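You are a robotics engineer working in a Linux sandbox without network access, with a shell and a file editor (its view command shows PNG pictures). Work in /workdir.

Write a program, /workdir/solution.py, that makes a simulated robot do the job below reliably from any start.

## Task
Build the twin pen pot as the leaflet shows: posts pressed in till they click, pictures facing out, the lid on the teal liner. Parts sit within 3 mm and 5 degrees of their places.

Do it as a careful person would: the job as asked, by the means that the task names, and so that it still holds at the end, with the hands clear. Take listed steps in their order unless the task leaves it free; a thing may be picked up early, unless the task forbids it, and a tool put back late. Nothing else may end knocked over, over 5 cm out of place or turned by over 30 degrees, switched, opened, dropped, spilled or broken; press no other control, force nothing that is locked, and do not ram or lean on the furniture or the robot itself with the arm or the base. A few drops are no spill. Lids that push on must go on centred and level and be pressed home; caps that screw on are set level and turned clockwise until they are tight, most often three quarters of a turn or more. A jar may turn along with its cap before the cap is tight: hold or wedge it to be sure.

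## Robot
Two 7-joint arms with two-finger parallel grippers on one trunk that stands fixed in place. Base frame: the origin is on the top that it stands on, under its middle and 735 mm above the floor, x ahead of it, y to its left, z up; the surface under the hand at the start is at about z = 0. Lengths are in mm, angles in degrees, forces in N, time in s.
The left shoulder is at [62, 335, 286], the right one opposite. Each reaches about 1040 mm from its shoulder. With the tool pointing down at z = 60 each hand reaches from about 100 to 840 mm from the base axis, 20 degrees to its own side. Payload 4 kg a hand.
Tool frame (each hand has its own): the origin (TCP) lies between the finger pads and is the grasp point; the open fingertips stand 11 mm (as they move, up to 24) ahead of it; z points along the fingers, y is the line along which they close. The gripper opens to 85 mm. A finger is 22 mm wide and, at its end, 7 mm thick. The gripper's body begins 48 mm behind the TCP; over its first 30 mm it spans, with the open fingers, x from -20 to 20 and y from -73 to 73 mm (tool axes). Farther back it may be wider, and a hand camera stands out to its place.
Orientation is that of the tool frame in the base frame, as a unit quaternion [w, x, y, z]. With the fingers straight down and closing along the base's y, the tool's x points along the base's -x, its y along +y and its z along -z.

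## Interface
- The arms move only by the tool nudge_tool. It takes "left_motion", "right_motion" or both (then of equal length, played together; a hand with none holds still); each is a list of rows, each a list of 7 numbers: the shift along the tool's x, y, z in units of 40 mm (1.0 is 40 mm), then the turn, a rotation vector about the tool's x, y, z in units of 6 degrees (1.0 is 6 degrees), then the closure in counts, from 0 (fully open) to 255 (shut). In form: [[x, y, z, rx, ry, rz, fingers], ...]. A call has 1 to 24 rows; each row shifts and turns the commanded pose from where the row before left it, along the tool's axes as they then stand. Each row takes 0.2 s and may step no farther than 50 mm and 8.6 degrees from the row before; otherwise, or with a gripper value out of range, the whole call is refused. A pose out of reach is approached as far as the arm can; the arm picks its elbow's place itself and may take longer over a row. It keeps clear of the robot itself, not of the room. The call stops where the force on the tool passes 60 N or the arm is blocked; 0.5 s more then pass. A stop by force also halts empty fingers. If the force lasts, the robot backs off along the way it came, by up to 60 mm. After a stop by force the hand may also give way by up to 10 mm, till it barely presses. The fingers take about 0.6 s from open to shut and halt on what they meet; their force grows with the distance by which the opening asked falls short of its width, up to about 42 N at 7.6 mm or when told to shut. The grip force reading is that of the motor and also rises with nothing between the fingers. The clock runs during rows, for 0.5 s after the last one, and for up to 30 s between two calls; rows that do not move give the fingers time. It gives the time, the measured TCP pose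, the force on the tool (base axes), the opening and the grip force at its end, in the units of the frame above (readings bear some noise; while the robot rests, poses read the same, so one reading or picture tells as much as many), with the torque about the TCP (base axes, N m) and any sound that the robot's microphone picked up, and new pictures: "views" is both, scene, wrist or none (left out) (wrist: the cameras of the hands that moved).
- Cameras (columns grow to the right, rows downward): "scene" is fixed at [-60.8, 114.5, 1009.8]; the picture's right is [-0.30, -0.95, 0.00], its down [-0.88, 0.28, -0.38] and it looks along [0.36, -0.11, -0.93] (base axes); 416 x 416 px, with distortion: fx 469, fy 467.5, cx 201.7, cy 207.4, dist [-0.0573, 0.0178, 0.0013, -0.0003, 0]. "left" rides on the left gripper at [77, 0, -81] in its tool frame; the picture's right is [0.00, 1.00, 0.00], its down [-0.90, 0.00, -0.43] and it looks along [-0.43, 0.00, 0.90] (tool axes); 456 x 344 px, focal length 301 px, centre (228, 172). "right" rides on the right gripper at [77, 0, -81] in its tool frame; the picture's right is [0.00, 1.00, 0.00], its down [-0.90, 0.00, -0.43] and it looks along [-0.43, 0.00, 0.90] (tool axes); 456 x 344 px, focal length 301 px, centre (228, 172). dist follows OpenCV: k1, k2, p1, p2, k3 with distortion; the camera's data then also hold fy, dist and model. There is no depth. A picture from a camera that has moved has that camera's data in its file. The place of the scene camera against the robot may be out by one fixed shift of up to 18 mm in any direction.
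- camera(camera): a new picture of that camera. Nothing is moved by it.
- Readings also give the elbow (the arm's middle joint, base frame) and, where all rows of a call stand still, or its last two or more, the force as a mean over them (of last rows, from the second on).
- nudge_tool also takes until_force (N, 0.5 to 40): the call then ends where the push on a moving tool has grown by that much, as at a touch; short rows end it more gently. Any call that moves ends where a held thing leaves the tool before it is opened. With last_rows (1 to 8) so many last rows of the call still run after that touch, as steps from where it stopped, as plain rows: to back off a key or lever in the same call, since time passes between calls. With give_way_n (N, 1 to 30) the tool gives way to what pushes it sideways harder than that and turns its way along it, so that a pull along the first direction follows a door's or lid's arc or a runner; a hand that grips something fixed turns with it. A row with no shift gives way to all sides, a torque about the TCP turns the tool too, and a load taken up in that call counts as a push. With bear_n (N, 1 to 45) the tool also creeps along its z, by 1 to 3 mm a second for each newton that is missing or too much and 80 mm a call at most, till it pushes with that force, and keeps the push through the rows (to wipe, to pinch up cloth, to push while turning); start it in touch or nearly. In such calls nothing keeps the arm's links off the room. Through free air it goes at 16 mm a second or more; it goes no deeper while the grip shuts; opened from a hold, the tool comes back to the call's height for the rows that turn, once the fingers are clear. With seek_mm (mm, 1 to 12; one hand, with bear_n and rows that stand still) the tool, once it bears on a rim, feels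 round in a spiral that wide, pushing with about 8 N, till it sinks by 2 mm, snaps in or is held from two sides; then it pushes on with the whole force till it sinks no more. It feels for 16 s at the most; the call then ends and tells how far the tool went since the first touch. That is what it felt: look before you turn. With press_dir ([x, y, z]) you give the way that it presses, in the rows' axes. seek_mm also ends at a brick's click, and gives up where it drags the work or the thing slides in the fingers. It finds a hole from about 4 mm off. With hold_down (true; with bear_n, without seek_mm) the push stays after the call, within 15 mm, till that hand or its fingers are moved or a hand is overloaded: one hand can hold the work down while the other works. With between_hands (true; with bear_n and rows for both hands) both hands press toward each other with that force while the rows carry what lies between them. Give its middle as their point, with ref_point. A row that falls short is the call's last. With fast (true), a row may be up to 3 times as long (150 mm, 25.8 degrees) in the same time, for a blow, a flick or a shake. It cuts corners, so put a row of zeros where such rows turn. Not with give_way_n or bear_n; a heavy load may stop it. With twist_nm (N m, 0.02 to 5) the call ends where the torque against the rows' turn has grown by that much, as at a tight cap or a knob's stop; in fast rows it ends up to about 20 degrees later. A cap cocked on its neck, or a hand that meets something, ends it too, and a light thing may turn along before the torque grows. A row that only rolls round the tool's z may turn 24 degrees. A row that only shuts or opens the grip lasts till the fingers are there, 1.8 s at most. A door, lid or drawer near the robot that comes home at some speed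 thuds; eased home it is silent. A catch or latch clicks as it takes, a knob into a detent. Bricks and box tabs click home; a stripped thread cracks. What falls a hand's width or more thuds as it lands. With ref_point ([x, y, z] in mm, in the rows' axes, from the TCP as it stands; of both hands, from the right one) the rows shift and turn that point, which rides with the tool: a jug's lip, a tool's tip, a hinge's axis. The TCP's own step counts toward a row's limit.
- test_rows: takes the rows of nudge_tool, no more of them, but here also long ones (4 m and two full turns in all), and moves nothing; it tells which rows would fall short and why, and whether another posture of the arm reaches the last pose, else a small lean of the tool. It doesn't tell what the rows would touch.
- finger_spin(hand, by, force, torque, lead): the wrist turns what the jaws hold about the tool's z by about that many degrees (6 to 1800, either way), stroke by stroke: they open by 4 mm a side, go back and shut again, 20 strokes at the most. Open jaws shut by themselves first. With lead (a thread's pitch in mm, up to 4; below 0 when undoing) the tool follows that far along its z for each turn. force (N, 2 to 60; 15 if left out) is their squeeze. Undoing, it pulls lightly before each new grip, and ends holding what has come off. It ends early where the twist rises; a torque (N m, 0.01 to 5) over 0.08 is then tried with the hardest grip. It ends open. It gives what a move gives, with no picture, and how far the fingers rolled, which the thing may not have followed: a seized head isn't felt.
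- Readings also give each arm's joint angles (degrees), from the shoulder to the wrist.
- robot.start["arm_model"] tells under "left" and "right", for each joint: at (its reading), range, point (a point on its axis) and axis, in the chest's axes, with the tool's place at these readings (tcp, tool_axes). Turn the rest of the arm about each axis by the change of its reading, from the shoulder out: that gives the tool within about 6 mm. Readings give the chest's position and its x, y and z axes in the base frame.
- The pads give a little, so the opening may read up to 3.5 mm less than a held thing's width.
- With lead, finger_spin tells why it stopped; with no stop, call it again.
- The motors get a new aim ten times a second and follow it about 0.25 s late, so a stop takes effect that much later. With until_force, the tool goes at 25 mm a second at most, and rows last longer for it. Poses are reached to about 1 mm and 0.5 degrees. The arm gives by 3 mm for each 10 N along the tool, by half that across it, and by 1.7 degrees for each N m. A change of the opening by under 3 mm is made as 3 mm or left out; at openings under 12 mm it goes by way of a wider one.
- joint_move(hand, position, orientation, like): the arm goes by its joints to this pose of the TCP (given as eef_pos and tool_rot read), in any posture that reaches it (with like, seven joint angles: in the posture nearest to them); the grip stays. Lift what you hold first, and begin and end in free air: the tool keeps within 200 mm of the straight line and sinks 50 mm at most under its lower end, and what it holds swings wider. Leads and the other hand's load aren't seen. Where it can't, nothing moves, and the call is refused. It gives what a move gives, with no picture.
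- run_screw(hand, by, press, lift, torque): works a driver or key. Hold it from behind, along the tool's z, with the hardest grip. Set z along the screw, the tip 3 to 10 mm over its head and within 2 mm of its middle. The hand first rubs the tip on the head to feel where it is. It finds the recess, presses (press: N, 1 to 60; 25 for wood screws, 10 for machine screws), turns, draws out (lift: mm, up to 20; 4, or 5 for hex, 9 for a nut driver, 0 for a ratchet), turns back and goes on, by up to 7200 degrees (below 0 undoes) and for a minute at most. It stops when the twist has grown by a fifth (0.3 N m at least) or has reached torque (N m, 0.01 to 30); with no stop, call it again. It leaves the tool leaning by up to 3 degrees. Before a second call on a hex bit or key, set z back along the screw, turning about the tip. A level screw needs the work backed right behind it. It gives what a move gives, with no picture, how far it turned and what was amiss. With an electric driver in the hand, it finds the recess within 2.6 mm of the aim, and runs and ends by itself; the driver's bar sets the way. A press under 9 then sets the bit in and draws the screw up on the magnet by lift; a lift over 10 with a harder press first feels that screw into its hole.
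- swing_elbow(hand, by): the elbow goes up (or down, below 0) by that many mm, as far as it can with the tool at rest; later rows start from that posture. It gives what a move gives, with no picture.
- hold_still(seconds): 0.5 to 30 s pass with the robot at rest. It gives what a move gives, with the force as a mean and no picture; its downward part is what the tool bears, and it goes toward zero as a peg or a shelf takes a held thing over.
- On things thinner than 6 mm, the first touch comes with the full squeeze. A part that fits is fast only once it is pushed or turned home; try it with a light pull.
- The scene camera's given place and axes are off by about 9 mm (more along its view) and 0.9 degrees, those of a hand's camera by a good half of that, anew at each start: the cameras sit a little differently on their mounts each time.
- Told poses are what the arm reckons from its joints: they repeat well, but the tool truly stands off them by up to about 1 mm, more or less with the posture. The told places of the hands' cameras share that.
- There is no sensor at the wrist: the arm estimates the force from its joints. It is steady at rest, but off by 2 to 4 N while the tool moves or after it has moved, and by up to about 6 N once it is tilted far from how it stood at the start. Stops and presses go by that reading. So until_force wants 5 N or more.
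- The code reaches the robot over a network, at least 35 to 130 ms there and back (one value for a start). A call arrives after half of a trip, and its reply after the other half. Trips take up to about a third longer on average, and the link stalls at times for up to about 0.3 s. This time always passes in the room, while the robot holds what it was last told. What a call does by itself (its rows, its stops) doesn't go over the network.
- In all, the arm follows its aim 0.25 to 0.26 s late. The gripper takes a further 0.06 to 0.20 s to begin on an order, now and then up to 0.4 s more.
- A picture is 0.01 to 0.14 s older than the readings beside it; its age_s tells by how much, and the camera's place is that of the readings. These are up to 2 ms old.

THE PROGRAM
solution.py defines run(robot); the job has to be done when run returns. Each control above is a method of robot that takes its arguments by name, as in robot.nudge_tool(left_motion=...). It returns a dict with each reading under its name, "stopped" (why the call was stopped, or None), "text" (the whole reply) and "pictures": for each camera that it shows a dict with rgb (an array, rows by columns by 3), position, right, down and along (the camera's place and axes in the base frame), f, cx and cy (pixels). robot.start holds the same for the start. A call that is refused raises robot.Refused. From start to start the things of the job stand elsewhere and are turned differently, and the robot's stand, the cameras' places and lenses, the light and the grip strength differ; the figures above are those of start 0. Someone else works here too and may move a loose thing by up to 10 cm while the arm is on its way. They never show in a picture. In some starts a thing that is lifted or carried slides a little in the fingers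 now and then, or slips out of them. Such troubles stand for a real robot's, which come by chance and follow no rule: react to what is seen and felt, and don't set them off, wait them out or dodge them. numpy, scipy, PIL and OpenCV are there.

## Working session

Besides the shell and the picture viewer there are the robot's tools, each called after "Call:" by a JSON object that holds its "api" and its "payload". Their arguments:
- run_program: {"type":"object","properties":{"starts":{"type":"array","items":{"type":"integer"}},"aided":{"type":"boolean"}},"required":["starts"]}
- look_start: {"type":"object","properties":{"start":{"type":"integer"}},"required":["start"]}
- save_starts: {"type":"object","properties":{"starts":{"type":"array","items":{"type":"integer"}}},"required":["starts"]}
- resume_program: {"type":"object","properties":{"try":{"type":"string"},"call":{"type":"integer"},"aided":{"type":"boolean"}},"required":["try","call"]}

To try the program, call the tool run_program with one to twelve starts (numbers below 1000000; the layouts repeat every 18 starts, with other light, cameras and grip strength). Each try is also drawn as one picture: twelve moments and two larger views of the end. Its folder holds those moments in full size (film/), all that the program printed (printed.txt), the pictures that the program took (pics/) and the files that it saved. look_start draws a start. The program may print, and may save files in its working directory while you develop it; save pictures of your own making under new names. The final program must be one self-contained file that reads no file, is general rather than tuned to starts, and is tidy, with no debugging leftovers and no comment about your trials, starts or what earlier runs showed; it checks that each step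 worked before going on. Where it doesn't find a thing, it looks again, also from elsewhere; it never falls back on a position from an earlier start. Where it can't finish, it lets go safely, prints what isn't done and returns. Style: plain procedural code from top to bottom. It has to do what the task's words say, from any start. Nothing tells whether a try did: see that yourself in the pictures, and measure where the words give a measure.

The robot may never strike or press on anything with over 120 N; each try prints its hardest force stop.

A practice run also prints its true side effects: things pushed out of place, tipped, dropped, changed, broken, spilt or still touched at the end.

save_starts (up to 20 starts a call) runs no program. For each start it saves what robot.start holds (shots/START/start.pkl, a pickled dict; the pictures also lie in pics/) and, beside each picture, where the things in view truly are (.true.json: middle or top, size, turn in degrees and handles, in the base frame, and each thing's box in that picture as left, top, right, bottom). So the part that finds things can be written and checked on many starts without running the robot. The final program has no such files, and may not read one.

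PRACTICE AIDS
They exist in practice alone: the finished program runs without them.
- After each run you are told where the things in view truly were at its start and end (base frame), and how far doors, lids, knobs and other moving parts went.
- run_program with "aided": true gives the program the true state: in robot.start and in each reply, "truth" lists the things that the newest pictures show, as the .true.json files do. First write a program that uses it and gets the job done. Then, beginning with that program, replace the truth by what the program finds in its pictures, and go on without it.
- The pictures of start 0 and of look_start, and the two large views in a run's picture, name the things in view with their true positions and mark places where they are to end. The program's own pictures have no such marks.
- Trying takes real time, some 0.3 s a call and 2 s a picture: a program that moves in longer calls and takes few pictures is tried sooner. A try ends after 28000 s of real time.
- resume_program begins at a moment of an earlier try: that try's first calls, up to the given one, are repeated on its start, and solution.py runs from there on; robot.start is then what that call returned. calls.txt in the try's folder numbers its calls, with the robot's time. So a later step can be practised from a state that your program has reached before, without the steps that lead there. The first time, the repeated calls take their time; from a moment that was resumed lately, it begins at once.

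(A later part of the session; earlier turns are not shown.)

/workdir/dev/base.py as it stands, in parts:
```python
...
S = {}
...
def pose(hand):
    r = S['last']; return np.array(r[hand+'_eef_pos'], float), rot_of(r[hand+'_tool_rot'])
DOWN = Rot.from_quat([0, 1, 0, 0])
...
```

View /workdir/pics/a.png

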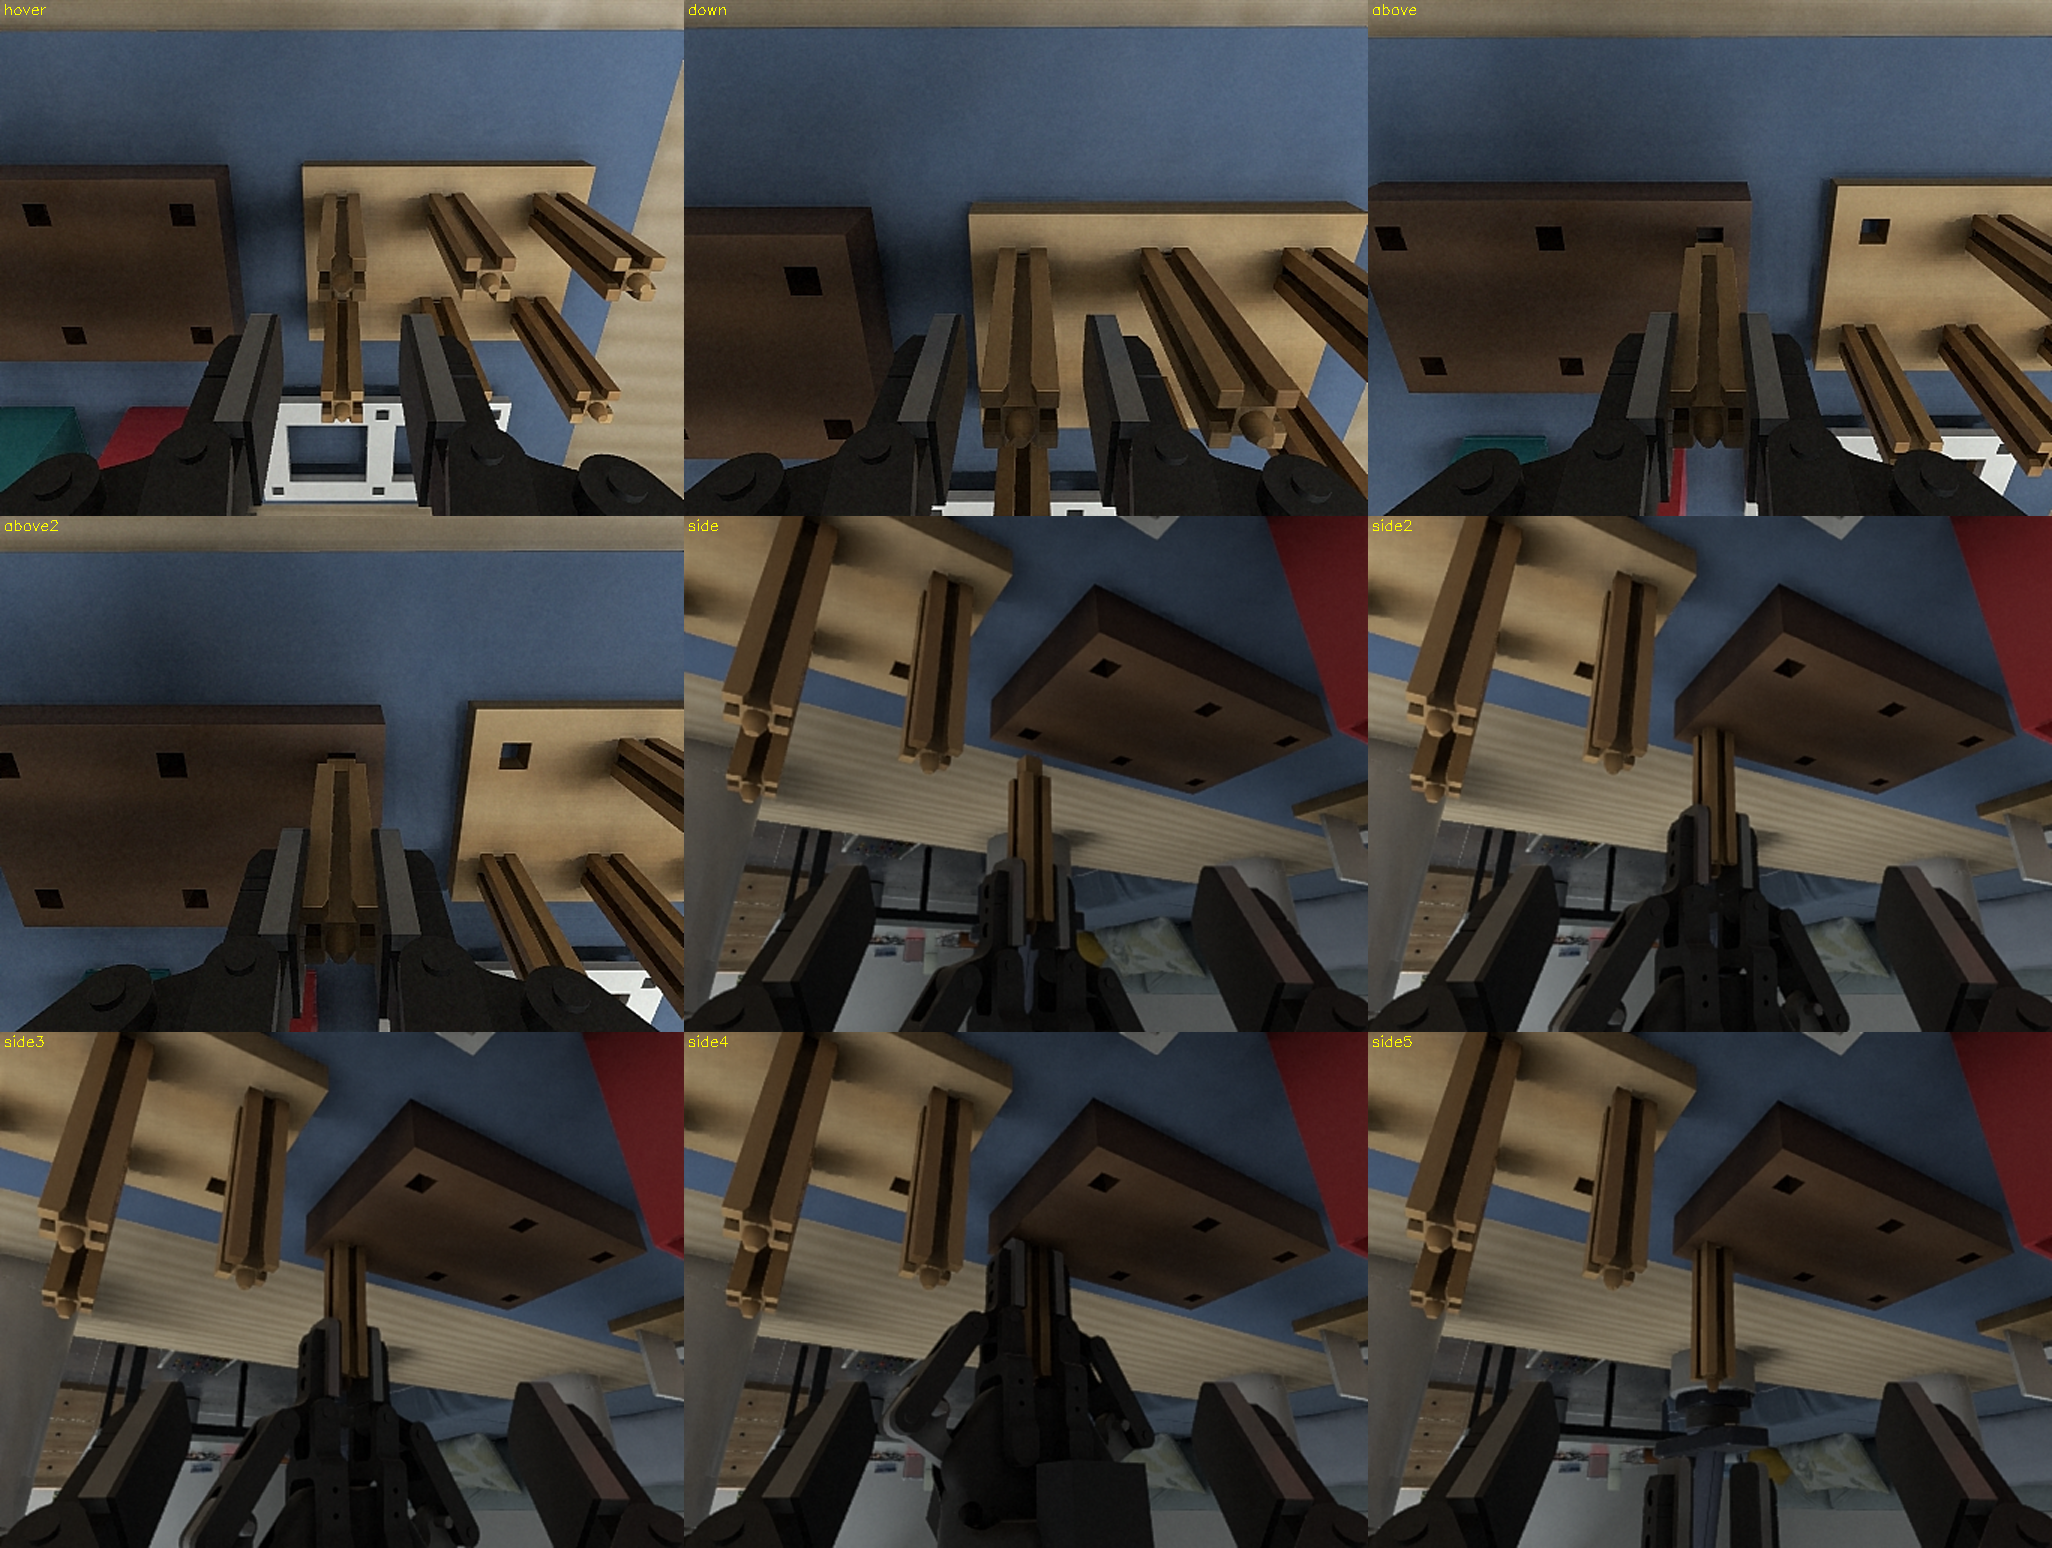

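```bash
cd /workdir; cat dev/base.py > solution.py; cat >> solution.py <<'EOF'
def run(robot):
    S['last'] = robot.start
    rng = np.random.default_rng(0)
    cmd, R = pose('right')
    def send(ds):
        rows = [[*map(float, R.inv().apply(d)/40), 0, 0, 0, 0] for d in ds]
        S['last'] = robot.nudge_tool(right_motion=rows)
        return pose('right')[0]
    res = {}
    for mode in ['plain', 'ease', 'dither', 'spiral', 'iter', 'iter7', 'slow']:
        out = []
        for k in range(10):
            tgt = np.array([310, 98, 200]) + rng.uniform(-1, 1, 3)*[40, 70, 40]
            d = tgt-cmd; Z = np.zeros(3)
            if mode in ('plain', 'iter', 'iter7'): ds = [d/4]*4+[Z]
            if mode == 'ease': ds = [d*w for w in np.diff((lambda t: 10*t**3-15*t**4+6*t**5)(np.linspace(0, 1, 11)))]
            if mode == 'slow': ds = [(d+[0,0,4])/4]*4+[Z]*2+[np.array([0,0,-.5])]*8
            if mode == 'dither':
                pts = [Z]+[np.array([1, .8, .7])*a*(-1)**i for i, a in enumerate(np.linspace(2, .2, 10))]+[Z]
                ds = [d/4]*4+list(np.diff(pts, axis=0))
            if mode == 'spiral':
                pts = [Z]+[np.array([np.cos(i*np.pi/2), np.sin(i*np.pi/2), np.cos(i*np.pi/2+.8)])*a for i, a in enumerate(np.linspace(1.5, .1, 16))]+[Z]
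                ds = [d/4]*4+list(np.diff(pts, axis=0))
            p = send(ds); cmd = tgt.copy()
            hist = [np.linalg.norm((p-tgt)[:2])]
            if mode.startswith('iter'):
                for j in range(5):
                    e = (tgt-p)*(1 if mode == 'iter' else .7); p = send([e, Z]); cmd += e; hist.append(np.linalg.norm((p-tgt)[:2]))
                print(mode, np.round(hist, 2))
            out.append([*(p-tgt), *(pose('right')[1]*DOWN.inv()).as_rotvec(degrees=True)])
        print(mode, 'mean', np.mean(out, 0).round(2), 'std', np.std(out, 0).round(2))
EOF
```

```text
(no output)
```

Call:
{"api": "run_program", "payload": {"starts": [1], "aided": true}}

```text
start 1: the program crashed; ended at 0 s after 1 calls; force stops 0; side effects: none; picture: runs/006_start1/film.png
truly, at the start (base frame, mm): pen pot plinth middle [310.0, 98.0, 22.0], turned -90.0 degrees; picture panel middle [445.0, -170.0, 44.0], turned -90.0 degrees; picture panel middle [385.0, -170.0, 44.0], turned -90.0 degrees; picture panel middle [325.0, -170.0, 44.0], turned -90.0 degrees; picture panel middle [265.0, -170.0, 44.0], turned -90.0 degrees; pink panel middle [445.0, -262.0, 44.0], turned -90.0 degrees; pink panel middle [385.0, -262.0, 44.0], turned -90.0 degrees; pink panel middle [325.0, -262.0, 44.0], turned -90.0 degrees; white top frame middle [435.0, 255.0, 24.0], turned -90.0 degrees; red liner middle [435.0, 124.0, 53.0], turned -90.0 degrees; teal liner middle [435.0, 44.0, 53.0], turned -90.0 degrees; liner lid middle [255.0, -262.0, 21.0], turned -90.0 degrees; grooved post middle [280.0, 232.0, 54.0], turned -90.0 degrees; grooved post middle [280.0, 280.0, 54.0], turned -90.0 degrees; grooved post middle [280.0, 328.0, 54.0], turned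 -90.0 degrees; grooved post middle [335.0, 232.0, 54.0], turned -90.0 degrees
truly, at the end (base frame, mm): pen pot plinth middle [310.0, 98.0, 22.0], turned -90.0 degrees; picture panel middle [445.0, -170.0, 44.0], turned -90.0 degrees; picture panel middle [385.0, -170.0, 44.0], turned -90.0 degrees; picture panel middle [325.0, -170.0, 44.0], turned -90.0 degrees; picture panel middle [265.0, -170.0, 44.0], turned -90.0 degrees; pink panel middle [445.0, -262.0, 44.0], turned -90.0 degrees; pink panel middle [385.0, -262.0, 44.0], turned -90.0 degrees; pink panel middle [325.0, -262.0, 44.0], turned -90.0 degrees; white top frame middle [435.0, 255.0, 24.0], turned -90.0 degrees; red liner middle [435.0, 124.0, 53.0], turned -90.0 degrees; teal liner middle [435.0, 44.0, 53.0], turned -90.0 degrees; liner lid middle [255.0, -262.0, 21.0], turned -90.0 degrees; grooved post middle [280.0, 232.0, 54.0], turned -90.0 degrees; grooved post middle [280.0, 280.0, 54.0], turned -90.0 degrees; grooved post middle [280.0, 328.0, 54.0], turned -90.0 degrees; grooved post middle [335.0, 232.0, 54.0], turned -90.0 degrees
Traceback (most recent call last):
  File "solution.py", line 70, in run
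    p = send(ds); cmd = tgt.copy()
  File "solution.py", line 53, in send
    S['last'] = robot.nudge_tool(right_motion=rows)
                ~~~~~~~~~~~~~~~~^^^^^^^^^^^^^^^^^^^
Refused: row 1 steps farther than a row can; nothing moved
```

```bash
cd /workdir; sed -i 's|^    res = {}|    send([(np.array([310,98,200])-cmd)/8]*8); cmd = np.array([310.,98,200])|' solution.py
```

```text
(no output)
```

Call:
{"api": "run_program", "payload": {"starts": [1], "aided": true}}

```text
start 1: the program ran to its end; ended at 286 s after 171 calls; force stops 0; side effects: none; picture: runs/007_start1/film.png
truly, at the start (base frame, mm): pen pot plinth middle [310.0, 98.0, 22.0], turned -90.0 degrees; picture panel middle [445.0, -170.0, 44.0], turned -90.0 degrees; picture panel middle [385.0, -170.0, 44.0], turned -90.0 degrees; picture panel middle [325.0, -170.0, 44.0], turned -90.0 degrees; picture panel middle [265.0, -170.0, 44.0], turned -90.0 degrees; pink panel middle [445.0, -262.0, 44.0], turned -90.0 degrees; pink panel middle [385.0, -262.0, 44.0], turned -90.0 degrees; pink panel middle [325.0, -262.0, 44.0], turned -90.0 degrees; white top frame middle [435.0, 255.0, 24.0], turned -90.0 degrees; red liner middle [435.0, 124.0, 53.0], turned -90.0 degrees; teal liner middle [435.0, 44.0, 53.0], turned -90.0 degrees; liner lid middle [255.0, -262.0, 21.0], turned -90.0 degrees; grooved post middle [280.0, 232.0, 54.0], turned -90.0 degrees; grooved post middle [280.0, 280.0, 54.0], turned -90.0 degrees; grooved post middle [280.0, 328.0, 54.0], turned -90.0 degrees; grooved post middle [335.0, 232.0, 54.0], turned -90.0 degrees
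truly, at the end (base frame, mm): pen pot plinth middle [310.0, 98.0, 22.0], turned -90.0 degrees; picture panel middle [445.0, -170.0, 44.0], turned -90.0 degrees; picture panel middle [265.0, -170.0, 44.0], turned -90.0 degrees; pink panel middle [445.0, -262.0, 44.0], turned -90.0 degrees; pink panel middle [385.0, -262.0, 44.0], turned -90.0 degrees; white top frame middle [435.0, 255.0, 24.0], turned -90.0 degrees; red liner middle [435.0, 124.0, 53.0], turned -90.0 degrees; teal liner middle [435.0, 44.0, 53.0], turned -90.0 degrees; liner lid middle [255.0, -262.0, 21.0], turned -90.0 degrees; grooved post middle [280.0, 232.0, 54.0], turned -90.0 degrees; grooved post middle [280.0, 280.0, 54.0], turned -90.0 degrees; grooved post middle [280.0, 328.0, 54.0], turned -90.0 degrees; grooved post middle [335.0, 232.0, 54.0], turned -90.0 degrees; grooved post middle [335.0, 280.0, 54.0], turned -90.0 degrees; grooved post middle [335.0, 328.0, 54.0], turned -90.0 degrees; blue craft board middle [355.0, 0.0, 11.0], turned -90.0 degrees
plain mean [-0.01  0.05 -0.49  0.05  0.   -0.05] std [0.38 0.32 0.33 0.06 0.   0.06]
ease mean [-0.1   0.29 -0.72  0.06  0.   -0.07] std [0.24 0.39 0.37 0.06 0.   0.06]
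dither mean [-0.22  0.08 -0.54  0.01  0.   -0.1 ] std [0.16 0.25 0.21 0.03 0.   0.03]
spiral mean [-0.48  0.48 -0.37  0.02  0.   -0.08] std [0.22 0.31 0.34 0.05 0.   0.05]
iter [0.44 0.66 1.   0.43 0.66 0.49]
iter [0.37 0.46 0.61 0.92 0.9  0.83]
iter [0.67 0.71 0.91 0.28 0.23 0.23]
iter [0.58 0.49 0.76 0.39 0.39 0.39]
iter [0.19 0.4  0.4  0.9  0.54 0.6 ]
iter [1.2  0.44 0.34 0.58 0.54 0.46]
iter [0.94 0.49 0.56 1.06 0.64 0.69]
iter [1.39 0.37 0.75 0.47 0.41 0.55]
iter [1.58 0.11 0.11 1.03 0.67 0.44]
iter [1.54 0.69 0.88 0.28 0.28 0.94]
iter mean [-0.12  0.06 -0.12  0.02  0.   -0.08] std [0.24 0.53 0.42 0.05 0.   0.05]
iter7 [1.71 0.9  0.58 0.53 0.68 0.68]
iter7 [1.89 0.51 0.83 0.22 0.22 0.22]
iter7 [1.73 0.52 0.49 0.49 0.49 0.49]
iter7 [2.09 1.29 0.56 0.47 0.52 0.65]
iter7 [1.84 0.09 0.1  0.1  0.1  0.1 ]
iter7 [1.9  1.3  0.69 0.49 0.8  0.94]
iter7 [2.41 0.42 0.54 0.54 1.2  0.64]
iter7 [2.41 1.22 0.51 0.44 0.7  0.44]
iter7 [2.47 0.96 0.23 0.13 0.13 0.13]
iter7 [2.53 0.84 0.86 0.48 0.75 0.66]
iter7 mean [-0.16  0.15 -0.    0.02  0.   -0.07] std [0.3  0.42 0.45 0.05 0.   0.06]
slow mean [-1.63  1.57 -1.21  0.    0.   -0.1 ] std [0.42 0.26 0.47 0.   0.   0.03]
```

```bash
cd /workdir; cat > dev/geo.py <<'EOF'
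import cv2
import numpy as np
from scipy.optimize import least_squares
from scipy.spatial.transform import Rotation

def pose_of(xyz=(0,0,0), turn=(0,0,0)):
    T = np.eye(4); T[:3,:3] = Rotation.from_rotvec(turn, degrees=True).as_matrix(); T[:3,3] = xyz
    return T
def apply(T, p): return np.asarray(p) @ T[:3,:3].T + T[:3,3]
inv = np.linalg.inv
def rect(cx, cy, z, w, d):
    c = [(cx+sx*w/2, cy+sy*d/2, z) for sx, sy in ((-1,-1),(1,-1),(1,1),(-1,1))]
    return [(c[i], c[(i+1)%4]) for i in range(4)]
def sample(edges, step=2.0):
    P, D, I = [], [], []
    for k,(a, b) in enumerate(np.array(edges, float)):
        L = np.linalg.norm(b-a); n = max(1, int((L-1.5)/step))
        t = 0.5 + (np.arange(n)-(n-1)/2)*step/L
        P.append(a+t[:,None]*(b-a)); D.append(np.tile((b-a)/L, (n,1))); I+= [k]*n
    return np.vstack(P), np.vstack(D), np.array(I)
def view_of(pic):
    T = np.eye(4); T[:3,:3] = np.array([pic['right'], pic['down'], pic['along']]).T; T[:3,3] = pic['position']
    return dict(told=T, img=pic['rgb'].astype(np.float32), f=pic['f'], c=np.array([pic['cx'], pic['cy']]), reply=pic.get('reply'))
def proj(v, C, P, f=None):
    q = apply(inv(C), P); return q[...,:2]/q[...,2:]*(f or v['f']) + v['c']
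def match(v, C, P, D, reach):
    u = proj(v, C, P); t = proj(v, C, P+D*.1)-u; t /= np.linalg.norm(t,axis=1)[:,None]; n = t[:,::-1]*[1,-1]
    s = np.arange(-reach-1, reach+1.01, .5)
    prof = 0
    for a in (-1,0,1):
        g = (u[:,None]+s[None,:,None]*n[:,None]+a*t[:,None]).astype(np.float32)
        prof = prof + cv2.remap(v['img'], g[...,0], g[...,1], cv2.INTER_CUBIC, borderMode=cv2.BORDER_REPLICATE)/3
    g = np.linalg.norm(prof[:,2:]-prof[:,:-2], axis=2); s = s[1:-1]
    k = np.argmax(g[:,1:-1],1)+1; i = np.arange(len(k))
    a,b,c = g[i,k-1], g[i,k], g[i,k+1]
    ok = (b>=a)&(b>=c)&(b>8)&(u>3).all(1)&(u<[452,340]).all(1)
    off = s[k]+.25*(a-c)/np.minimum(a-2*b+c,-1e-6)
    return ok, u+off[:,None]*n, n
def top_view(v, C, z, cx, cy, half, res):
    g = np.arange(-half, half+1e-6, res)
    X, Y = np.meshgrid(cx-g, cy-g, indexing='ij')
    u = proj(v, C, np.stack([X, Y, np.full_like(X, z)], -1)).astype(np.float32)
    return cv2.remap(v['img'], u[...,0], u[...,1], cv2.INTER_CUBIC)
EOF
cat > dev/cal0.py <<'EOF'
import pickle,sys; sys.path.insert(0,'dev')
from geo import *
np.set_printoptions(precision=2,suppress=True,linewidth=150)
V=[view_of(pickle.load(open(f'runs/005_start0/cal{k}.pkl','rb'))) for k in range(9)]
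def model(h,w,d): return sample(rect(0,0,0,96,160)+sum([rect(x,y,0,10.5,10.5) for x in (-32,32) for y in (-64,0,64)],[]))
P,D,I=model(0,0,0); N=np.cross(D,[0,0,1])
x=np.zeros(14)
def parts(x): return pose_of(x[:3],x[3:6]), pose_of(np.array([310,98,35])+x[6:9],[0,0,x[9]]), P+N*np.where(I<4,x[10],x[11])[:,None]
for it,reach in enumerate([10,8,5,3,2,1.5,1.5,1.5]):
    Dm,T,PP=parts(x)
    M=[match(v,v['told']@Dm,apply(T,PP),D@T[:3,:3].T,reach) for v in V]
    if it<2: M=[(ok&(I<4),q,n) for ok,q,n in M]
    def rv(v,m,C,T,PP,x):
        ok,q,n=m; u=proj(v,C,apply(T,PP))-v['c']; u=u*(1+x[12]/100+x[13]/100*(u**2).sum(1)[:,None]/301**2)+v['c']
        return ((u-q)*n).sum(1)[ok]
    def res(x):
        Dm,T,PP=parts(x)
        return np.concatenate([rv(v,m,v['told']@Dm,T,PP,x) for v,m in zip(V,M)]+[x[10:12]*(100 if it<4 else 0),x[12:]*(1000 if it<7 else 0)])
    free=10 if it<4 else 12 if it<7 else 14
    x[:free]=least_squares(lambda y:res(np.r_[y,x[free:]]),x[:free],loss='soft_l1',f_scale=.3).x; r=res(x)
    print(x,len(r),np.median(abs(r)).round(3))
    if it==6:
        pickle.dump(parts(x)[0],open('dev/D0.pkl','wb'))
        Dm,T,PP=parts(x)
        for v,m in zip(V,M):
            s=least_squares(lambda y:rv(v,m,v['told']@Dm,T@pose_of(y[:3],[0,0,y[3]]),PP,x),np.zeros(4),loss='soft_l1',f_scale=.3)
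            print('   ',s.x,np.median(abs(s.fun)).round(3))
import glob
for f in sorted(glob.glob('shots/*/start.pkl'))[:8]:
    d=pickle.load(open(f,'rb'))
    o=[]
    for h in ('left','right'):
        q=d[h+'_tool_rot'];T=np.eye(4);T[:3,:3]=Rotation.from_quat(q[1:]+q[:1]).as_matrix();T[:3,3]=d[h+'_eef_pos']
        M=inv(T)@view_of(d['pictures'][h])['told']; o+=[M[:3,3],M[:3,2]*100]
    print(*o)
EOF
python3 dev/cal0.py
```

```text
[ 1.35  1.55 12.15 -0.18 -0.32  0.07  0.29 -0.   -0.55 -0.1   0.    0.    0.    0.  ] 2157 0.241
[ 1.29  1.45 12.54 -0.2  -0.3   0.07  0.29 -0.03 -0.65 -0.1   0.    0.    0.    0.  ] 2272 0.176
[ 1.34  1.78 12.42 -0.13 -0.31  0.03  0.29 -0.02 -0.53 -0.07  0.    0.    0.    0.  ] 3135 0.161
[ 1.34  1.75 12.41 -0.14 -0.31  0.03  0.29 -0.02 -0.52 -0.07  0.    0.    0.    0.  ] 3135 0.162
[ 1.33  1.76 12.26 -0.14 -0.31  0.03  0.29 -0.02 -0.54 -0.07  0.06 -0.11  0.    0.  ] 3135 0.16
[ 1.33  1.77 12.25 -0.14 -0.31  0.03  0.29 -0.02 -0.54 -0.07  0.06 -0.11  0.    0.  ] 3135 0.152
[ 1.33  1.77 12.25 -0.14 -0.31  0.03  0.29 -0.02 -0.54 -0.07  0.06 -0.11  0.    0.  ] 3135 0.153
    [0.1  0.14 0.17 0.03] 0.164
    [-0.1  -0.31 -0.33 -0.01] 0.168
    [-0.13 -0.12 -0.22  0.03] 0.123
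    [0.2  0.11 0.18 0.01] 0.142
    [ 0.01 -0.05  0.23 -0.04] 0.122
    [-0.09  0.05  0.26  0.05] 0.147
    [-0.    0.   -0.02 -0.01] 0.121
    [ 0.14  0.05 -0.29 -0.01] 0.102
    [-0.09  0.01  0.02 -0.02] 0.084
[ 1.33  1.75 12.1  -0.14 -0.31  0.03  0.29 -0.02 -0.6  -0.07  0.06 -0.11  0.13 -0.2 ] 3135 0.151
[ 77.1   0.8 -81.2] [-43.02   0.04  90.27] [ 77.1   0.3 -81.5] [-43.06   0.    90.25]
[ 77.1    0.65 -81.2 ] [-42.99  -0.03  90.28] [ 77.2   0.5 -81.4] [-43.     0.01  90.28]
[ 76.24  -0.6  -81.15] [-42.98   0.    90.3 ] [ 76.44  -0.35 -81.45] [-43.01   0.1   90.29]
[ 76.9   0.7 -81.2] [-42.94   0.    90.31] [ 77.1   0.1 -81.3] [-42.96  -0.03  90.3 ]
[ 77.4   0.4 -81.4] [-43.    -0.01  90.28] [ 77.3    0.01 -81.4 ] [-43.02  -0.12  90.28]
[ 76.2  -0.5 -81.1] [-43.06   0.05  90.26] [ 76.5   -0.25 -81.3 ] [-43.08   0.13  90.24]
[ 77.24   0.69 -80.86] [-43.06  -0.18  90.26] [ 77.8   0.2 -81. ] [-43.08  -0.15  90.24]
[ 77.    0.6 -81.3] [-43.1   -0.15  90.24] [ 77.    -0.05 -81.3 ] [-43.12   0.02  90.22]
```

```bash
cd /workdir; cat > dev/phys.py <<'EOF'
import pickle
import numpy as np
from scipy.spatial.transform import Rotation as Rot
S = {'log': []}
DOWN = Rot.from_quat([0, 1, 0, 0])
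def rot_of(q): return Rot.from_quat([q[1], q[2], q[3], q[0]])
def tool(yaw=0, pitch=0): return Rot.from_euler('z', yaw, degrees=True) * Rot.from_euler('y', pitch, degrees=True) * DOWN
def here(): return np.array(S['last']['right_eef_pos'])
def counts(w): return int(np.interp(w, [0,2.9,8.4,13.2,18,25.2,85.2], [255,245,230,215,200,180,0]))
def send(pts, **kw):
    rows = []
    for p, yaw, pitch in pts:
        R0 = tool(S['yaw'], S['pitch']); R1 = tool(yaw, pitch)
        rows.append([*map(float, R0.inv().apply(p-S['p'])/40), *map(float, (R0.inv()*R1).as_rotvec(degrees=True)/6), S['g']])
        S['p'], S['yaw'], S['pitch'] = np.array(p, float), yaw, pitch
    while rows:
        r = S['last'] = S['robot'].nudge_tool(right_motion=rows[:24], **kw); rows = rows[24:]
        extra = [l for l in r['text'].split('\n') if not l.startswith(('left', 'right', 'chest', 'time', 'truth'))]
        if extra: print('     ', r['time'], r['right_eef_pos'], [e[:110] for e in extra])
        if r['stopped'] or 'bear_n' in kw:
            S['p'][2] = here()[2]
            if r['stopped'] and 'as was asked' not in r['stopped']:
                print(r['text']); look('stop'); send([(S['p'],S['yaw'],S['pitch'])]*5); look('stop2', 'scene'); raise KeyError
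            break
    return r
def go(p, yaw=None, pitch=0, step=35, **kw):
    p = np.array(p, float); yaw = S['yaw'] if yaw is None else yaw
    n = max(1, int(np.ceil(max(np.linalg.norm(p-S['p'])/step, np.hypot(yaw-S['yaw'], pitch-S['pitch'])/8))))
    return send([(S['p']+(p-S['p'])*t, S['yaw']+(yaw-S['yaw'])*t, S['pitch']+(pitch-S['pitch'])*t) for t in [*np.arange(1, n+1)/n, 1]], **kw)
def settle(p):
    p = np.array(p, float)
    for k in range(3):
        send([(p+np.array([1,.8,.7])*a*(-1)**i, S['yaw'], S['pitch']) for i, a in enumerate([*np.linspace(1.5, .2, 7), 0])])
        e = here()-p
        if np.linalg.norm(e) > 1.5: print('   settle off', e.round(1))
        if np.linalg.norm(e[:2]) < .25 and abs(e[2]) < .6: break
        S['p'] = here()
def grip(w):
    S['g'] = counts(w); return send([(S['p'], S['yaw'], S['pitch'])]*2)
def say(tag):
    r = S['last']; print('  ', tag, r['time'], r['right_eef_pos'], 'F', r['right_contact_force'], 'w', r['right_gripper_width'], r['right_grasp_force'], np.round(r['right_joint angles']).astype(int).tolist() if tag in ('grip', 'in') else '')
def look(tag, cam='right'):
    r = S['robot'].camera(camera=cam)
    pic = dict(r['pictures'][cam]); pic['reply'] = {k: v for k, v in S['last'].items() if k not in ('pictures', 'truth')}
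    pic['truth'] = r.get('truth'); pic['tag'] = tag; pic['part'] = S.get('part'); S['log'].append(pic)
    if S.get('part') and tag in ('lifted', 'above', 'done', 'stop', 'stop2'):
        c = [t for t in r['truth'] if S['part'] in t['name']]
        if c:
            t = min(c, key=lambda t: np.linalg.norm(np.array(t['centre'])-here())); print('      truth', tag, t['centre'], t['yaw'], t['tilt'], 'tcp', here())
def carry(part, src, yaw0, dst, yaw1, opening, depth, press):
    S['part'] = part; print(part, src, dst)
    src, dst = np.array(src, float), np.array(dst, float); H = 215
    S['g'] = counts(opening)
    go([*src[:2], H], yaw0); go(src+[0,0,55]); settle(src+[0,0,55]); look('hover')
    go(src, step=8); say('down'); grip(0); say('grip'); look('held')
    go(src+[0,0,20], step=5); go([*src[:2], H]); look('lifted')
    go([*dst[:2], H], yaw1); go(dst+[0,0,depth+5], step=20); settle(dst+[0,0,depth+5]); look('above')
    go(dst+[0,0,depth-6], step=1.5, until_force=6); say('mouth')
    if not S['last']['stopped']: go(dst-[0,0,5], step=3, until_force=6)
    say('in')
    if press:
        go(here()*[0,0,1]+S['p']*[1,1,0]-[0,0,14], step=1, until_force=press); say('press')
    grip(opening); say('open'); go(dst+[0,0,55], step=12); say('up'); look('done'); go([*dst[:2], H])
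def run(robot):
    try: work(robot)
    except KeyError: pass
    pickle.dump(S['log'], open('log.pkl', 'wb'))
def work(robot):
    S.update(robot=robot, last=robot.start, yaw=0, pitch=0, g=0); S['p'] = here()
    r = robot.joint_move(hand='left', position=[330, 680, 380], orientation=[0,0,1,0], like=[-50,15,0,85,0,80,-130]); print(r['left_joint angles'], r['left_elbow'], r['stopped'])
    for y in (-200, 0, 200):
        go([330, y, 330], 0, 15); look('over')
    for y in (260, 60, -140):
        go([350, y, 330], -90, 10); look('over')
    for yaw, pitch, z in [(0,0,180),(0,20,220),(-90,-15,200),(-90,10,260),(-180,0,180),(-180,18,200),(-270,0,180)]:
        go(np.array([310, 98, z])+Rot.from_euler('z', yaw, degrees=True).apply([2*pitch,0,0]), yaw, pitch); look('cal')
    go([310,98,215], -90)
    holes = [(x, y) for y in (34, 98, 162) for x in (342, 278)]
    for k, (x, y) in enumerate([(x, y) for y in (328, 280, 232) for x in (280, 335)]):
        carry('post', [x, y, 88], -90, [*holes[k], 101], -90, 32, 12, 30)
    for k in range(3):
        carry('pink', [325+60*k, -262, 78], -90, [310, 162-64*k, 104], -180, 22, 70, 0)
    for k in range(4):
        carry('picture', [265+60*k, -170, 78], -90, [278+64*(k//2), 130-64*(k%2), 104], -90-180*(k//2), 22, 70, 0)
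    carry('frame', [435, 255, 36], 0, [310, 98, 120], 0, 28, 6, 15)
    carry('red', [435, 124, 109], -90, [310, 130, 135], -90, 62, 76, 0)
    carry('teal', [435, 44, 109], -90, [310, 66, 135], -90, 62, 76, 0)
    carry('lid', [255, -262, 45], -90, [310, 66, 154], -90, 32, 5, 10)
EOF
cp dev/phys.py solution.py
```

```text
(no output)
```

Call:
{"api": "run_program", "payload": {"starts": [0], "aided": true}}

```text
start 0: the program ran to its end; ended at 643 s after 393 calls; force stops 0; side effects: none; picture: runs/008_start0/film.png
truly, at the start (base frame, mm): pen pot plinth middle [310.0, 98.0, 22.0], turned -90.0 degrees; picture panel middle [445.0, -170.0, 44.0], turned -90.0 degrees; picture panel middle [385.0, -170.0, 44.0], turned -90.0 degrees; picture panel middle [325.0, -170.0, 44.0], turned -90.0 degrees; picture panel middle [265.0, -170.0, 44.0], turned -90.0 degrees; pink panel middle [445.0, -262.0, 44.0], turned -90.0 degrees; pink panel middle [385.0, -262.0, 44.0], turned -90.0 degrees; pink panel middle [325.0, -262.0, 44.0], turned -90.0 degrees; white top frame middle [435.0, 255.0, 24.0], turned -90.0 degrees; red liner middle [435.0, 124.0, 53.0], turned -90.0 degrees; teal liner middle [435.0, 44.0, 53.0], turned -90.0 degrees; liner lid middle [255.0, -262.0, 21.0], turned -90.0 degrees; grooved post middle [280.0, 232.0, 54.0], turned -90.0 degrees; grooved post middle [280.0, 280.0, 54.0], turned -90.0 degrees; grooved post middle [280.0, 328.0, 54.0], turned -90.0 degrees; grooved post middle [335.0, 232.0, 54.0], turned -90.0 degrees
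truly, at the end (base frame, mm): pen pot plinth middle [311.0, 100.0, 22.0], turned -89.0 degrees; picture panel middle [343.0, 68.0, 70.0], turned 90.0 degrees; picture panel middle [391.0, 145.0, 11.0], turned 172.0 degrees; picture panel middle [267.0, -96.0, 42.0], turned 86.0 degrees; picture panel middle [166.0, 178.0, 7.0], turned -137.0 degrees; pink panel middle [293.0, 134.0, 63.0], turned -170.0 degrees; white top frame middle [311.0, 99.0, 109.0], turned -89.0 degrees; red liner middle [480.0, 66.0, 32.0], turned 58.0 degrees; teal liner middle [452.0, 21.0, 53.0], turned -111.0 degrees; liner lid middle [255.0, -262.0, 21.0], turned -90.0 degrees; grooved post middle [343.0, 100.0, 67.0], turned -90.0 degrees; grooved post middle [343.0, 36.0, 67.0], turned -89.0 degrees; grooved post middle [278.0, 163.0, 67.0], turned -90.0 degrees; grooved post middle [279.0, 99.0, 68.0], turned -89.0 degrees; grooved post middle [209.0, 81.0, 17.0], turned 91.0 degrees; blue craft board middle [355.0, 0.0, 11.0], turned -90.0 degrees
, 55, 102]
   press 587.7 [309.8, 99.2, 120.9] F [-1.2, -0.3, 12.8] w 15.6 42.1 
   open 589.4 [309.8, 99.2, 121.0] F [0.4, 0.4, 1.4] w 28.3 0.0 
   up 591.5 [309.4, 97.2, 174.9] F [0.3, 0.8, -1.0] w 28.3 0.0 
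      truth done [311.0, 99.0, 109.0] -89.0 1 tcp [309.4  97.2 174.9]
red [435, 124, 109] [310, 130, 135]
   down 604.1 [437.7, 124.5, 113.6] F [-0.8, -1.1, 8.7] w 63.1 2.2 
   grip 606.1 [435.5, 124.7, 108.5] F [1.4, 0.9, 0.6] w 1.9 35.3 [46, 48, -8, 71, 6, 61, 35]
      truth lifted [457.0, 127.0, 161.0] -90.0 0 tcp [434.6 124.2 214.8]
      truth above [332.0, 132.0, 163.0] -90.0 0 tcp [310.1 130.  217.1]
      621.5 [309.9, 129.7, 208.7] ['stopped in row 10 (right hand): the force on the tool changed by as much as was asked; the commanded pose now ']
   mouth 621.5 [309.9, 129.7, 208.7] F [-0.7, 0.9, 2.5] w 1.9 35.8 
   in 621.5 [309.9, 129.7, 208.7] F [-0.7, 0.9, 2.5] w 1.9 35.8 [55, 34, -10, 79, 6, 67, 24]
   open 623.2 [309.8, 129.7, 208.5] F [-0.7, 1.1, 1.9] w 61.7 0.0 
   up 624.4 [309.8, 130.3, 190.3] F [-1.6, 1.6, 2.8] w 61.7 0.1 
      truth done [332.0, 132.0, 155.0] -89.0 1 tcp [309.8 130.3 190.3]
teal [435, 44, 109] [310, 66, 135]
   down 637.7 [437.7, 44.6, 113.8] F [0.2, 0.0, 9.5] w 62.4 2.5 
   grip 639.7 [434.9, 47.6, 120.2] F [-4.6, 0.5, 18.0] w 0.0 31.9 [39, 40, -10, 85, 8, 55, 39]
      641.2 [435.3, 43.9, 129.3] ['stopped in row 5 (right hand): the held thing left the tool; the commanded pose is now the measured one']
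time: 641.2
left_eef_pos: [330.3, 679.7, 379.8]
left_tool_rot: [0.0, -0.001, 1.0, -0.001]
left_contact_force: [0.7, 0.8, 0.7]
left_wrist_torque: [-0.13, 0.19, -0.02]
left_gripper_width: 85.2
left_grasp_force: 0.1
left_joint angles: [-43.6, 17.6, 13.2, 72.2, -4.0, 90.7, -124.0]
left_elbow: [149.0, 423.1, 686.1]
right_eef_pos: [435.3, 43.9, 129.3]
right_tool_rot: [0.0, 0.707, 0.708, 0.004]
right_contact_force: [-1.3, -0.3, -1.4]
right_wrist_torque: [-0.02, -0.28, -0.1]
right_gripper_width: 0.0
right_grasp_force: 33.7
right_joint angles: [38.8, 39.7, -10.0, 84.2, 7.6, 56.3, 39.4]
right_elbow: [272.1, -166.1, 609.9]
right joints allow a turn about the tool's z of: [260.0, -170.0]
chest position: [0.0, -0.1, 285.8]
chest axes: [[1.0, 0.0, 0.0], [0.0, 1.0, 0.0], [0.0, 0.0, 1.0]]
stopped in row 5 (right hand): the held thing left the tool; the commanded pose is now the measured one
      truth stop [452.0, 21.0, 53.0] -111.0 0 tcp [435.3  43.9 129.3]
      truth stop2 [452.0, 21.0, 53.0] -111.0 0 tcp [435.3  43.6 129.3]
```

```bash
cd /workdir; grep -v -E "^   (down|open|up|mouth)|lifted" runs/008_start0/printed.txt | cut -c1-150 | sed 's/stopped in row//; s/(right hand): the force on the tool changed by as much as was asked.*//' | tail -n +22
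```

```text
   settle off [ 0.5  1.  -1.5]
      truth above [342.0, 97.0, 84.0] -90.0 0 tcp [341.9  98.  118.4]
      158.9 [342.1, 98.3, 102.4] [' 4 
   in 158.9 [342.1, 98.3, 102.4] F [-1.0, 0.7, 1.2] w 16.1 42.0 [68, 40, 19, 90, -15, 52, 46]
      162.6 [342.7, 98.6, 101.1] ['heard: snap']
   press 162.6 [342.7, 98.6, 101.1] F [-4.7, -4.1, 22.9] w 16.1 41.9 
      truth done [342.0, 97.0, 67.0] -90.0 0 tcp [341.8  97.4 156.1]
post [335, 280, 88] [278, 98, 101]
   settle off [-0.8 -0.4  1.6]
   grip 182.2 [335.0, 280.7, 88.0] F [-0.7, 0.1, 1.3] w 16.1 41.8 [72, 61, 18, 47, -16, 73, 32]
      truth above [342.0, 97.0, 67.0] -90.0 0 tcp [277.8  98.  118.3]
      196.4 [278.0, 98.3, 112.8] [' 7 
   in 196.4 [278.0, 98.3, 112.8] F [0.9, 1.6, 2.1] w 16.1 41.5 [75, 36, 18, 97, -14, 50, 40]
   press 200.0 [278.5, 98.3, 102.3] F [0.3, -1.0, 8.5] w 16.1 41.6 
      truth done [342.0, 98.0, 67.0] -90.0 0 tcp [278.2  97.3 156. ]
post [280, 232, 88] [342, 162, 101]
   grip 218.4 [280.8, 232.0, 88.5] F [0.2, 0.6, 0.9] w 16.1 42.1 [76, 51, 17, 69, -15, 62, 31]
      truth above [342.0, 162.0, 83.0] -90.0 0 tcp [342.2 162.1 118. ]
      233.6 [342.2, 162.2, 103.0] [' 4 
   in 233.6 [342.2, 162.2, 103.0] F [-1.4, 0.5, 2.9] w 16.1 42.2 [70, 46, 18, 78, -15, 58, 41]
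      237.2 [342.5, 162.4, 101.3] ['heard: snap']
   press 237.2 [342.5, 162.4, 101.3] F [-5.2, -6.0, 24.7] w 16.1 41.8 
      truth done [342.0, 162.0, 67.0] -90.0 0 tcp [342.  161.7 156.5]
post [335, 232, 88] [278, 162, 101]
   grip 255.6 [335.3, 232.3, 89.0] F [-0.2, 0.8, 3.3] w 16.1 41.6 [71, 54, 17, 62, -16, 65, 35]
      truth above [278.0, 162.0, 83.0] -90.0 0 tcp [277.8 161.8 118.2]
      273.3 [278.2, 162.2, 103.2] [' 4 
   in 273.3 [278.2, 162.2, 103.2] F [1.5, 0.5, 3.4] w 16.1 42.2 [76, 43, 17, 84, -14, 55, 35]
      276.9 [278.5, 162.7, 102.0] ['heard: snap']
   press 276.9 [278.5, 162.7, 102.0] F [-1.7, -4.7, 25.5] w 16.1 41.7 
      truth done [278.0, 162.0, 67.0] -90.0 0 tcp [277.8 161.6 156.1]
pink [325, -262, 78] [310, 162, 104]
   settle off [ 0.3 -0.1 -3.5]
   grip 295.5 [325.2, -261.2, 77.8] F [-0.9, 0.3, 1.2] w 4.1 38.0 [34, 22, 25, 137, -24, 24, 102]
   settle off [-1.4 -0.1  3.1]
      truth above [309.0, 162.0, 145.0] 180.0 0 tcp [310.  162.  178.8]
      316.3 [310.6, 162.4, 103.9] [' 24 
   in 316.3 [310.6, 162.4, 103.9] F [0.1, 0.5, 2.2] w 4.1 38.2 [82, 47, 34, 82, -28, 60, -42]
      truth done [309.0, 163.0, 70.0] -180.0 0 tcp [310.2 162.  158.8]
pink [385, -262, 78] [310, 98, 104]
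   settle off [ 0.2  0.2 -2.8]
   grip 336.2 [385.5, -261.9, 78.2] F [0.6, 1.3, 2.6] w 4.1 37.5 [18, 26, 8, 126, -9, 28, 88]
   settle off [ 0.6 -0.5  2. ]
      truth above [309.0, 99.0, 145.0] 180.0 1 tcp [309.9  98.1 179.4]
      353.0 [310.1, 98.7, 175.0] [' 7 
   in 353.0 [310.1, 98.7, 175.0] F [1.2, -1.1, 1.4] w 4.1 37.5 [81, 35, 35, 90, -22, 62, -41]
      truth done [317.0, 99.0, 125.0] 180.0 29 tcp [310.1  97.7 158.9]
pink [445, -262, 78] [310, 34, 104]
   settle off [-0.5  0.3 -1.8]
   grip 370.0 [445.2, -261.7, 77.9] F [-0.2, 1.1, 3.0] w 4.1 37.4 [7, 31, -4, 115, 3, 34, 77]
      truth above [309.0, 34.0, 144.0] -180.0 1 tcp [310.2  33.6 178.8]
      392.8 [310.8, 34.8, 104.0] [' 24 
   in 392.8 [310.8, 34.8, 104.0] F [-0.1, 0.8, 1.4] w 4.1 37.5 [60, 32, 8, 105, -6, 43, -50]
      truth done [317.0, 99.0, 125.0] 180.0 29 tcp [310.6  34.4 159.1]
picture [265, -170, 78] [278, 130, 104]
   settle off [ 1.3  0.5 -1.8]
   grip 410.2 [265.1, -169.8, 77.7] F [-0.6, 1.2, 2.5] w 4.1 37.5 [38, 20, 1, 139, -1, 20, 54]
   settle off [-1.6 -0.9  2.3]
      truth above [278.0, 130.0, 145.0] -90.0 0 tcp [277.9 130.4 179.6]
      426.5 [278.1, 130.3, 175.2] [' 7 
   in 426.5 [278.1, 130.3, 175.2] F [-1.1, 1.5, 1.3] w 4.1 38.0 [60, 34, -7, 85, 4, 61, 22]
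      truth done [274.0, 137.0, 124.0] -97.0 40 tcp [277.7 129.4 158.6]
picture [325, -170, 78] [278, 66, 104]
   settle off [ 1.   0.6 -1.8]
   grip 444.8 [325.4, -169.8, 77.3] F [0.3, 1.6, 2.9] w 4.1 37.9 [30, 24, -1, 130, 0, 25, 59]
   settle off [-1.  -0.8  1.1]
      truth above [278.0, 66.0, 146.0] -90.0 0 tcp [278.   66.2 179.6]
      460.7 [278.1, 66.5, 174.9] [' 7 
   in 460.7 [278.1, 66.5, 174.9] F [0.1, 0.8, 0.6] w 4.1 37.9 [55, 27, -9, 98, 5, 55, 25]
      truth done [267.0, -96.0, 42.0] 86.0 100 tcp [277.9  65.9 158.6]
picture [385, -170, 78] [342, 130, 104]
   settle off [ 1.6  0.8 -1.3]
   grip 479.1 [385.3, -169.0, 78.4] F [-0.3, 0.6, 0.9] w 4.1 37.6 [24, 28, -2, 121, 2, 31, 62]
   settle off [-0.8  0.3  2.4]
      truth above [342.0, 132.0, 144.0] 90.0 1 tcp [342.  130.5 178.9]
      498.3 [342.0, 130.3, 174.1] [' 7 
   in 498.3 [342.0, 130.3, 174.1] F [-1.2, 0.7, 1.7] w 4.1 37.7 [75, 39, 29, 79, -19, 66, -134]
      truth done [342.0, 123.0, 130.0] 90.0 20 tcp [342.1 130.  159.3]
picture [445, -170, 78] [342, 66, 104]
   settle off [ 0.9  1.4 -1.1]
   grip 519.6 [445.2, -169.8, 78.0] F [0.6, -0.3, 2.0] w 4.1 38.0 [18, 33, -6, 111, 5, 36, 63]
   settle off [-1.1 -0.2  1. ]
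      truth above [342.0, 68.0, 145.0] 90.0 1 tcp [342.3  66.3 179.1]
      544.6 [342.5, 66.4, 104.3] [' 24 
   in 544.6 [342.5, 66.4, 104.3] F [0.1, 0.6, 2.3] w 4.1 38.1 [70, 38, 24, 96, -20, 50, -127]
      truth done [342.0, 124.0, 130.0] 90.0 19 tcp [343.   66.1 159. ]
frame [435, 255, 36] [310, 98, 120]
   settle off [0.2 1.5 1.4]
   grip 567.5 [434.9, 255.1, 36.1] F [-1.5, -0.3, 2.2] w 15.6 42.1 [51, 71, -25, 38, 24, 74, 114]
   settle off [-0.9 -0.9 -1.8]
      truth above [310.0, 98.0, 122.0] -89.0 16 tcp [310.6  97.8 131. ]
      584.1 [310.1, 98.1, 128.9] [' 5 
   in 584.1 [310.1, 98.1, 128.9] F [0.2, -0.3, 1.5] w 16.1 41.7 [42, 39, -29, 91, 22, 55, 102]
   press 587.7 [309.8, 99.2, 120.9] F [-1.2, -0.3, 12.8] w 15.6 42.1 
      truth done [311.0, 99.0, 109.0] -89.0 1 tcp [309.4  97.2 174.9]
red [435, 124, 109] [310, 130, 135]
   grip 606.1 [435.5, 124.7, 108.5] F [1.4, 0.9, 0.6] w 1.9 35.3 [46, 48, -8, 71, 6, 61, 35]
      truth above [332.0, 132.0, 163.0] -90.0 0 tcp [310.1 130.  217.1]
      621.5 [309.9, 129.7, 208.7] [' 10 
   in 621.5 [309.9, 129.7, 208.7] F [-0.7, 0.9, 2.5] w 1.9 35.8 [55, 34, -10, 79, 6, 67, 24]
      truth done [332.0, 132.0, 155.0] -89.0 1 tcp [309.8 130.3 190.3]
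teal [435, 44, 109] [310, 66, 135]
   grip 639.7 [434.9, 47.6, 120.2] F [-4.6, 0.5, 18.0] w 0.0 31.9 [39, 40, -10, 85, 8, 55, 39]
      641.2 [435.3, 43.9, 129.3] [' 5 (right hand): the held thing left the tool; the commanded pose is now the measured one']
time: 641.2
left_eef_pos: [330.3, 679.7, 379.8]
left_tool_rot: [0.0, -0.001, 1.0, -0.001]
left_contact_force: [0.7, 0.8, 0.7]
left_wrist_torque: [-0.13, 0.19, -0.02]
left_gripper_width: 85.2
left_grasp_force: 0.1
left_joint angles: [-43.6, 17.6, 13.2, 72.2, -4.0, 90.7, -124.0]
left_elbow: [149.0, 423.1, 686.1]
right_eef_pos: [435.3, 43.9, 129.3]
right_tool_rot: [0.0, 0.707, 0.708, 0.004]
right_contact_force: [-1.3, -0.3, -1.4]
right_wrist_torque: [-0.02, -0.28, -0.1]
right_gripper_width: 0.0
right_grasp_force: 33.7
right_joint angles: [38.8, 39.7, -10.0, 84.2, 7.6, 56.3, 39.4]
right_elbow: [272.1, -166.1, 609.9]
right joints allow a turn about the tool's z of: [260.0, -170.0]
chest position: [0.0, -0.1, 285.8]
chest axes: [[1.0, 0.0, 0.0], [0.0, 1.0, 0.0], [0.0, 0.0, 1.0]]
 5 (right hand): the held thing left the tool; the commanded pose is now the measured one
      truth stop [452.0, 21.0, 53.0] -111.0 0 tcp [435.3  43.9 129.3]
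      truth stop2 [452.0, 21.0, 53.0] -111.0 0 tcp [435.3  43.6 129.3]
```

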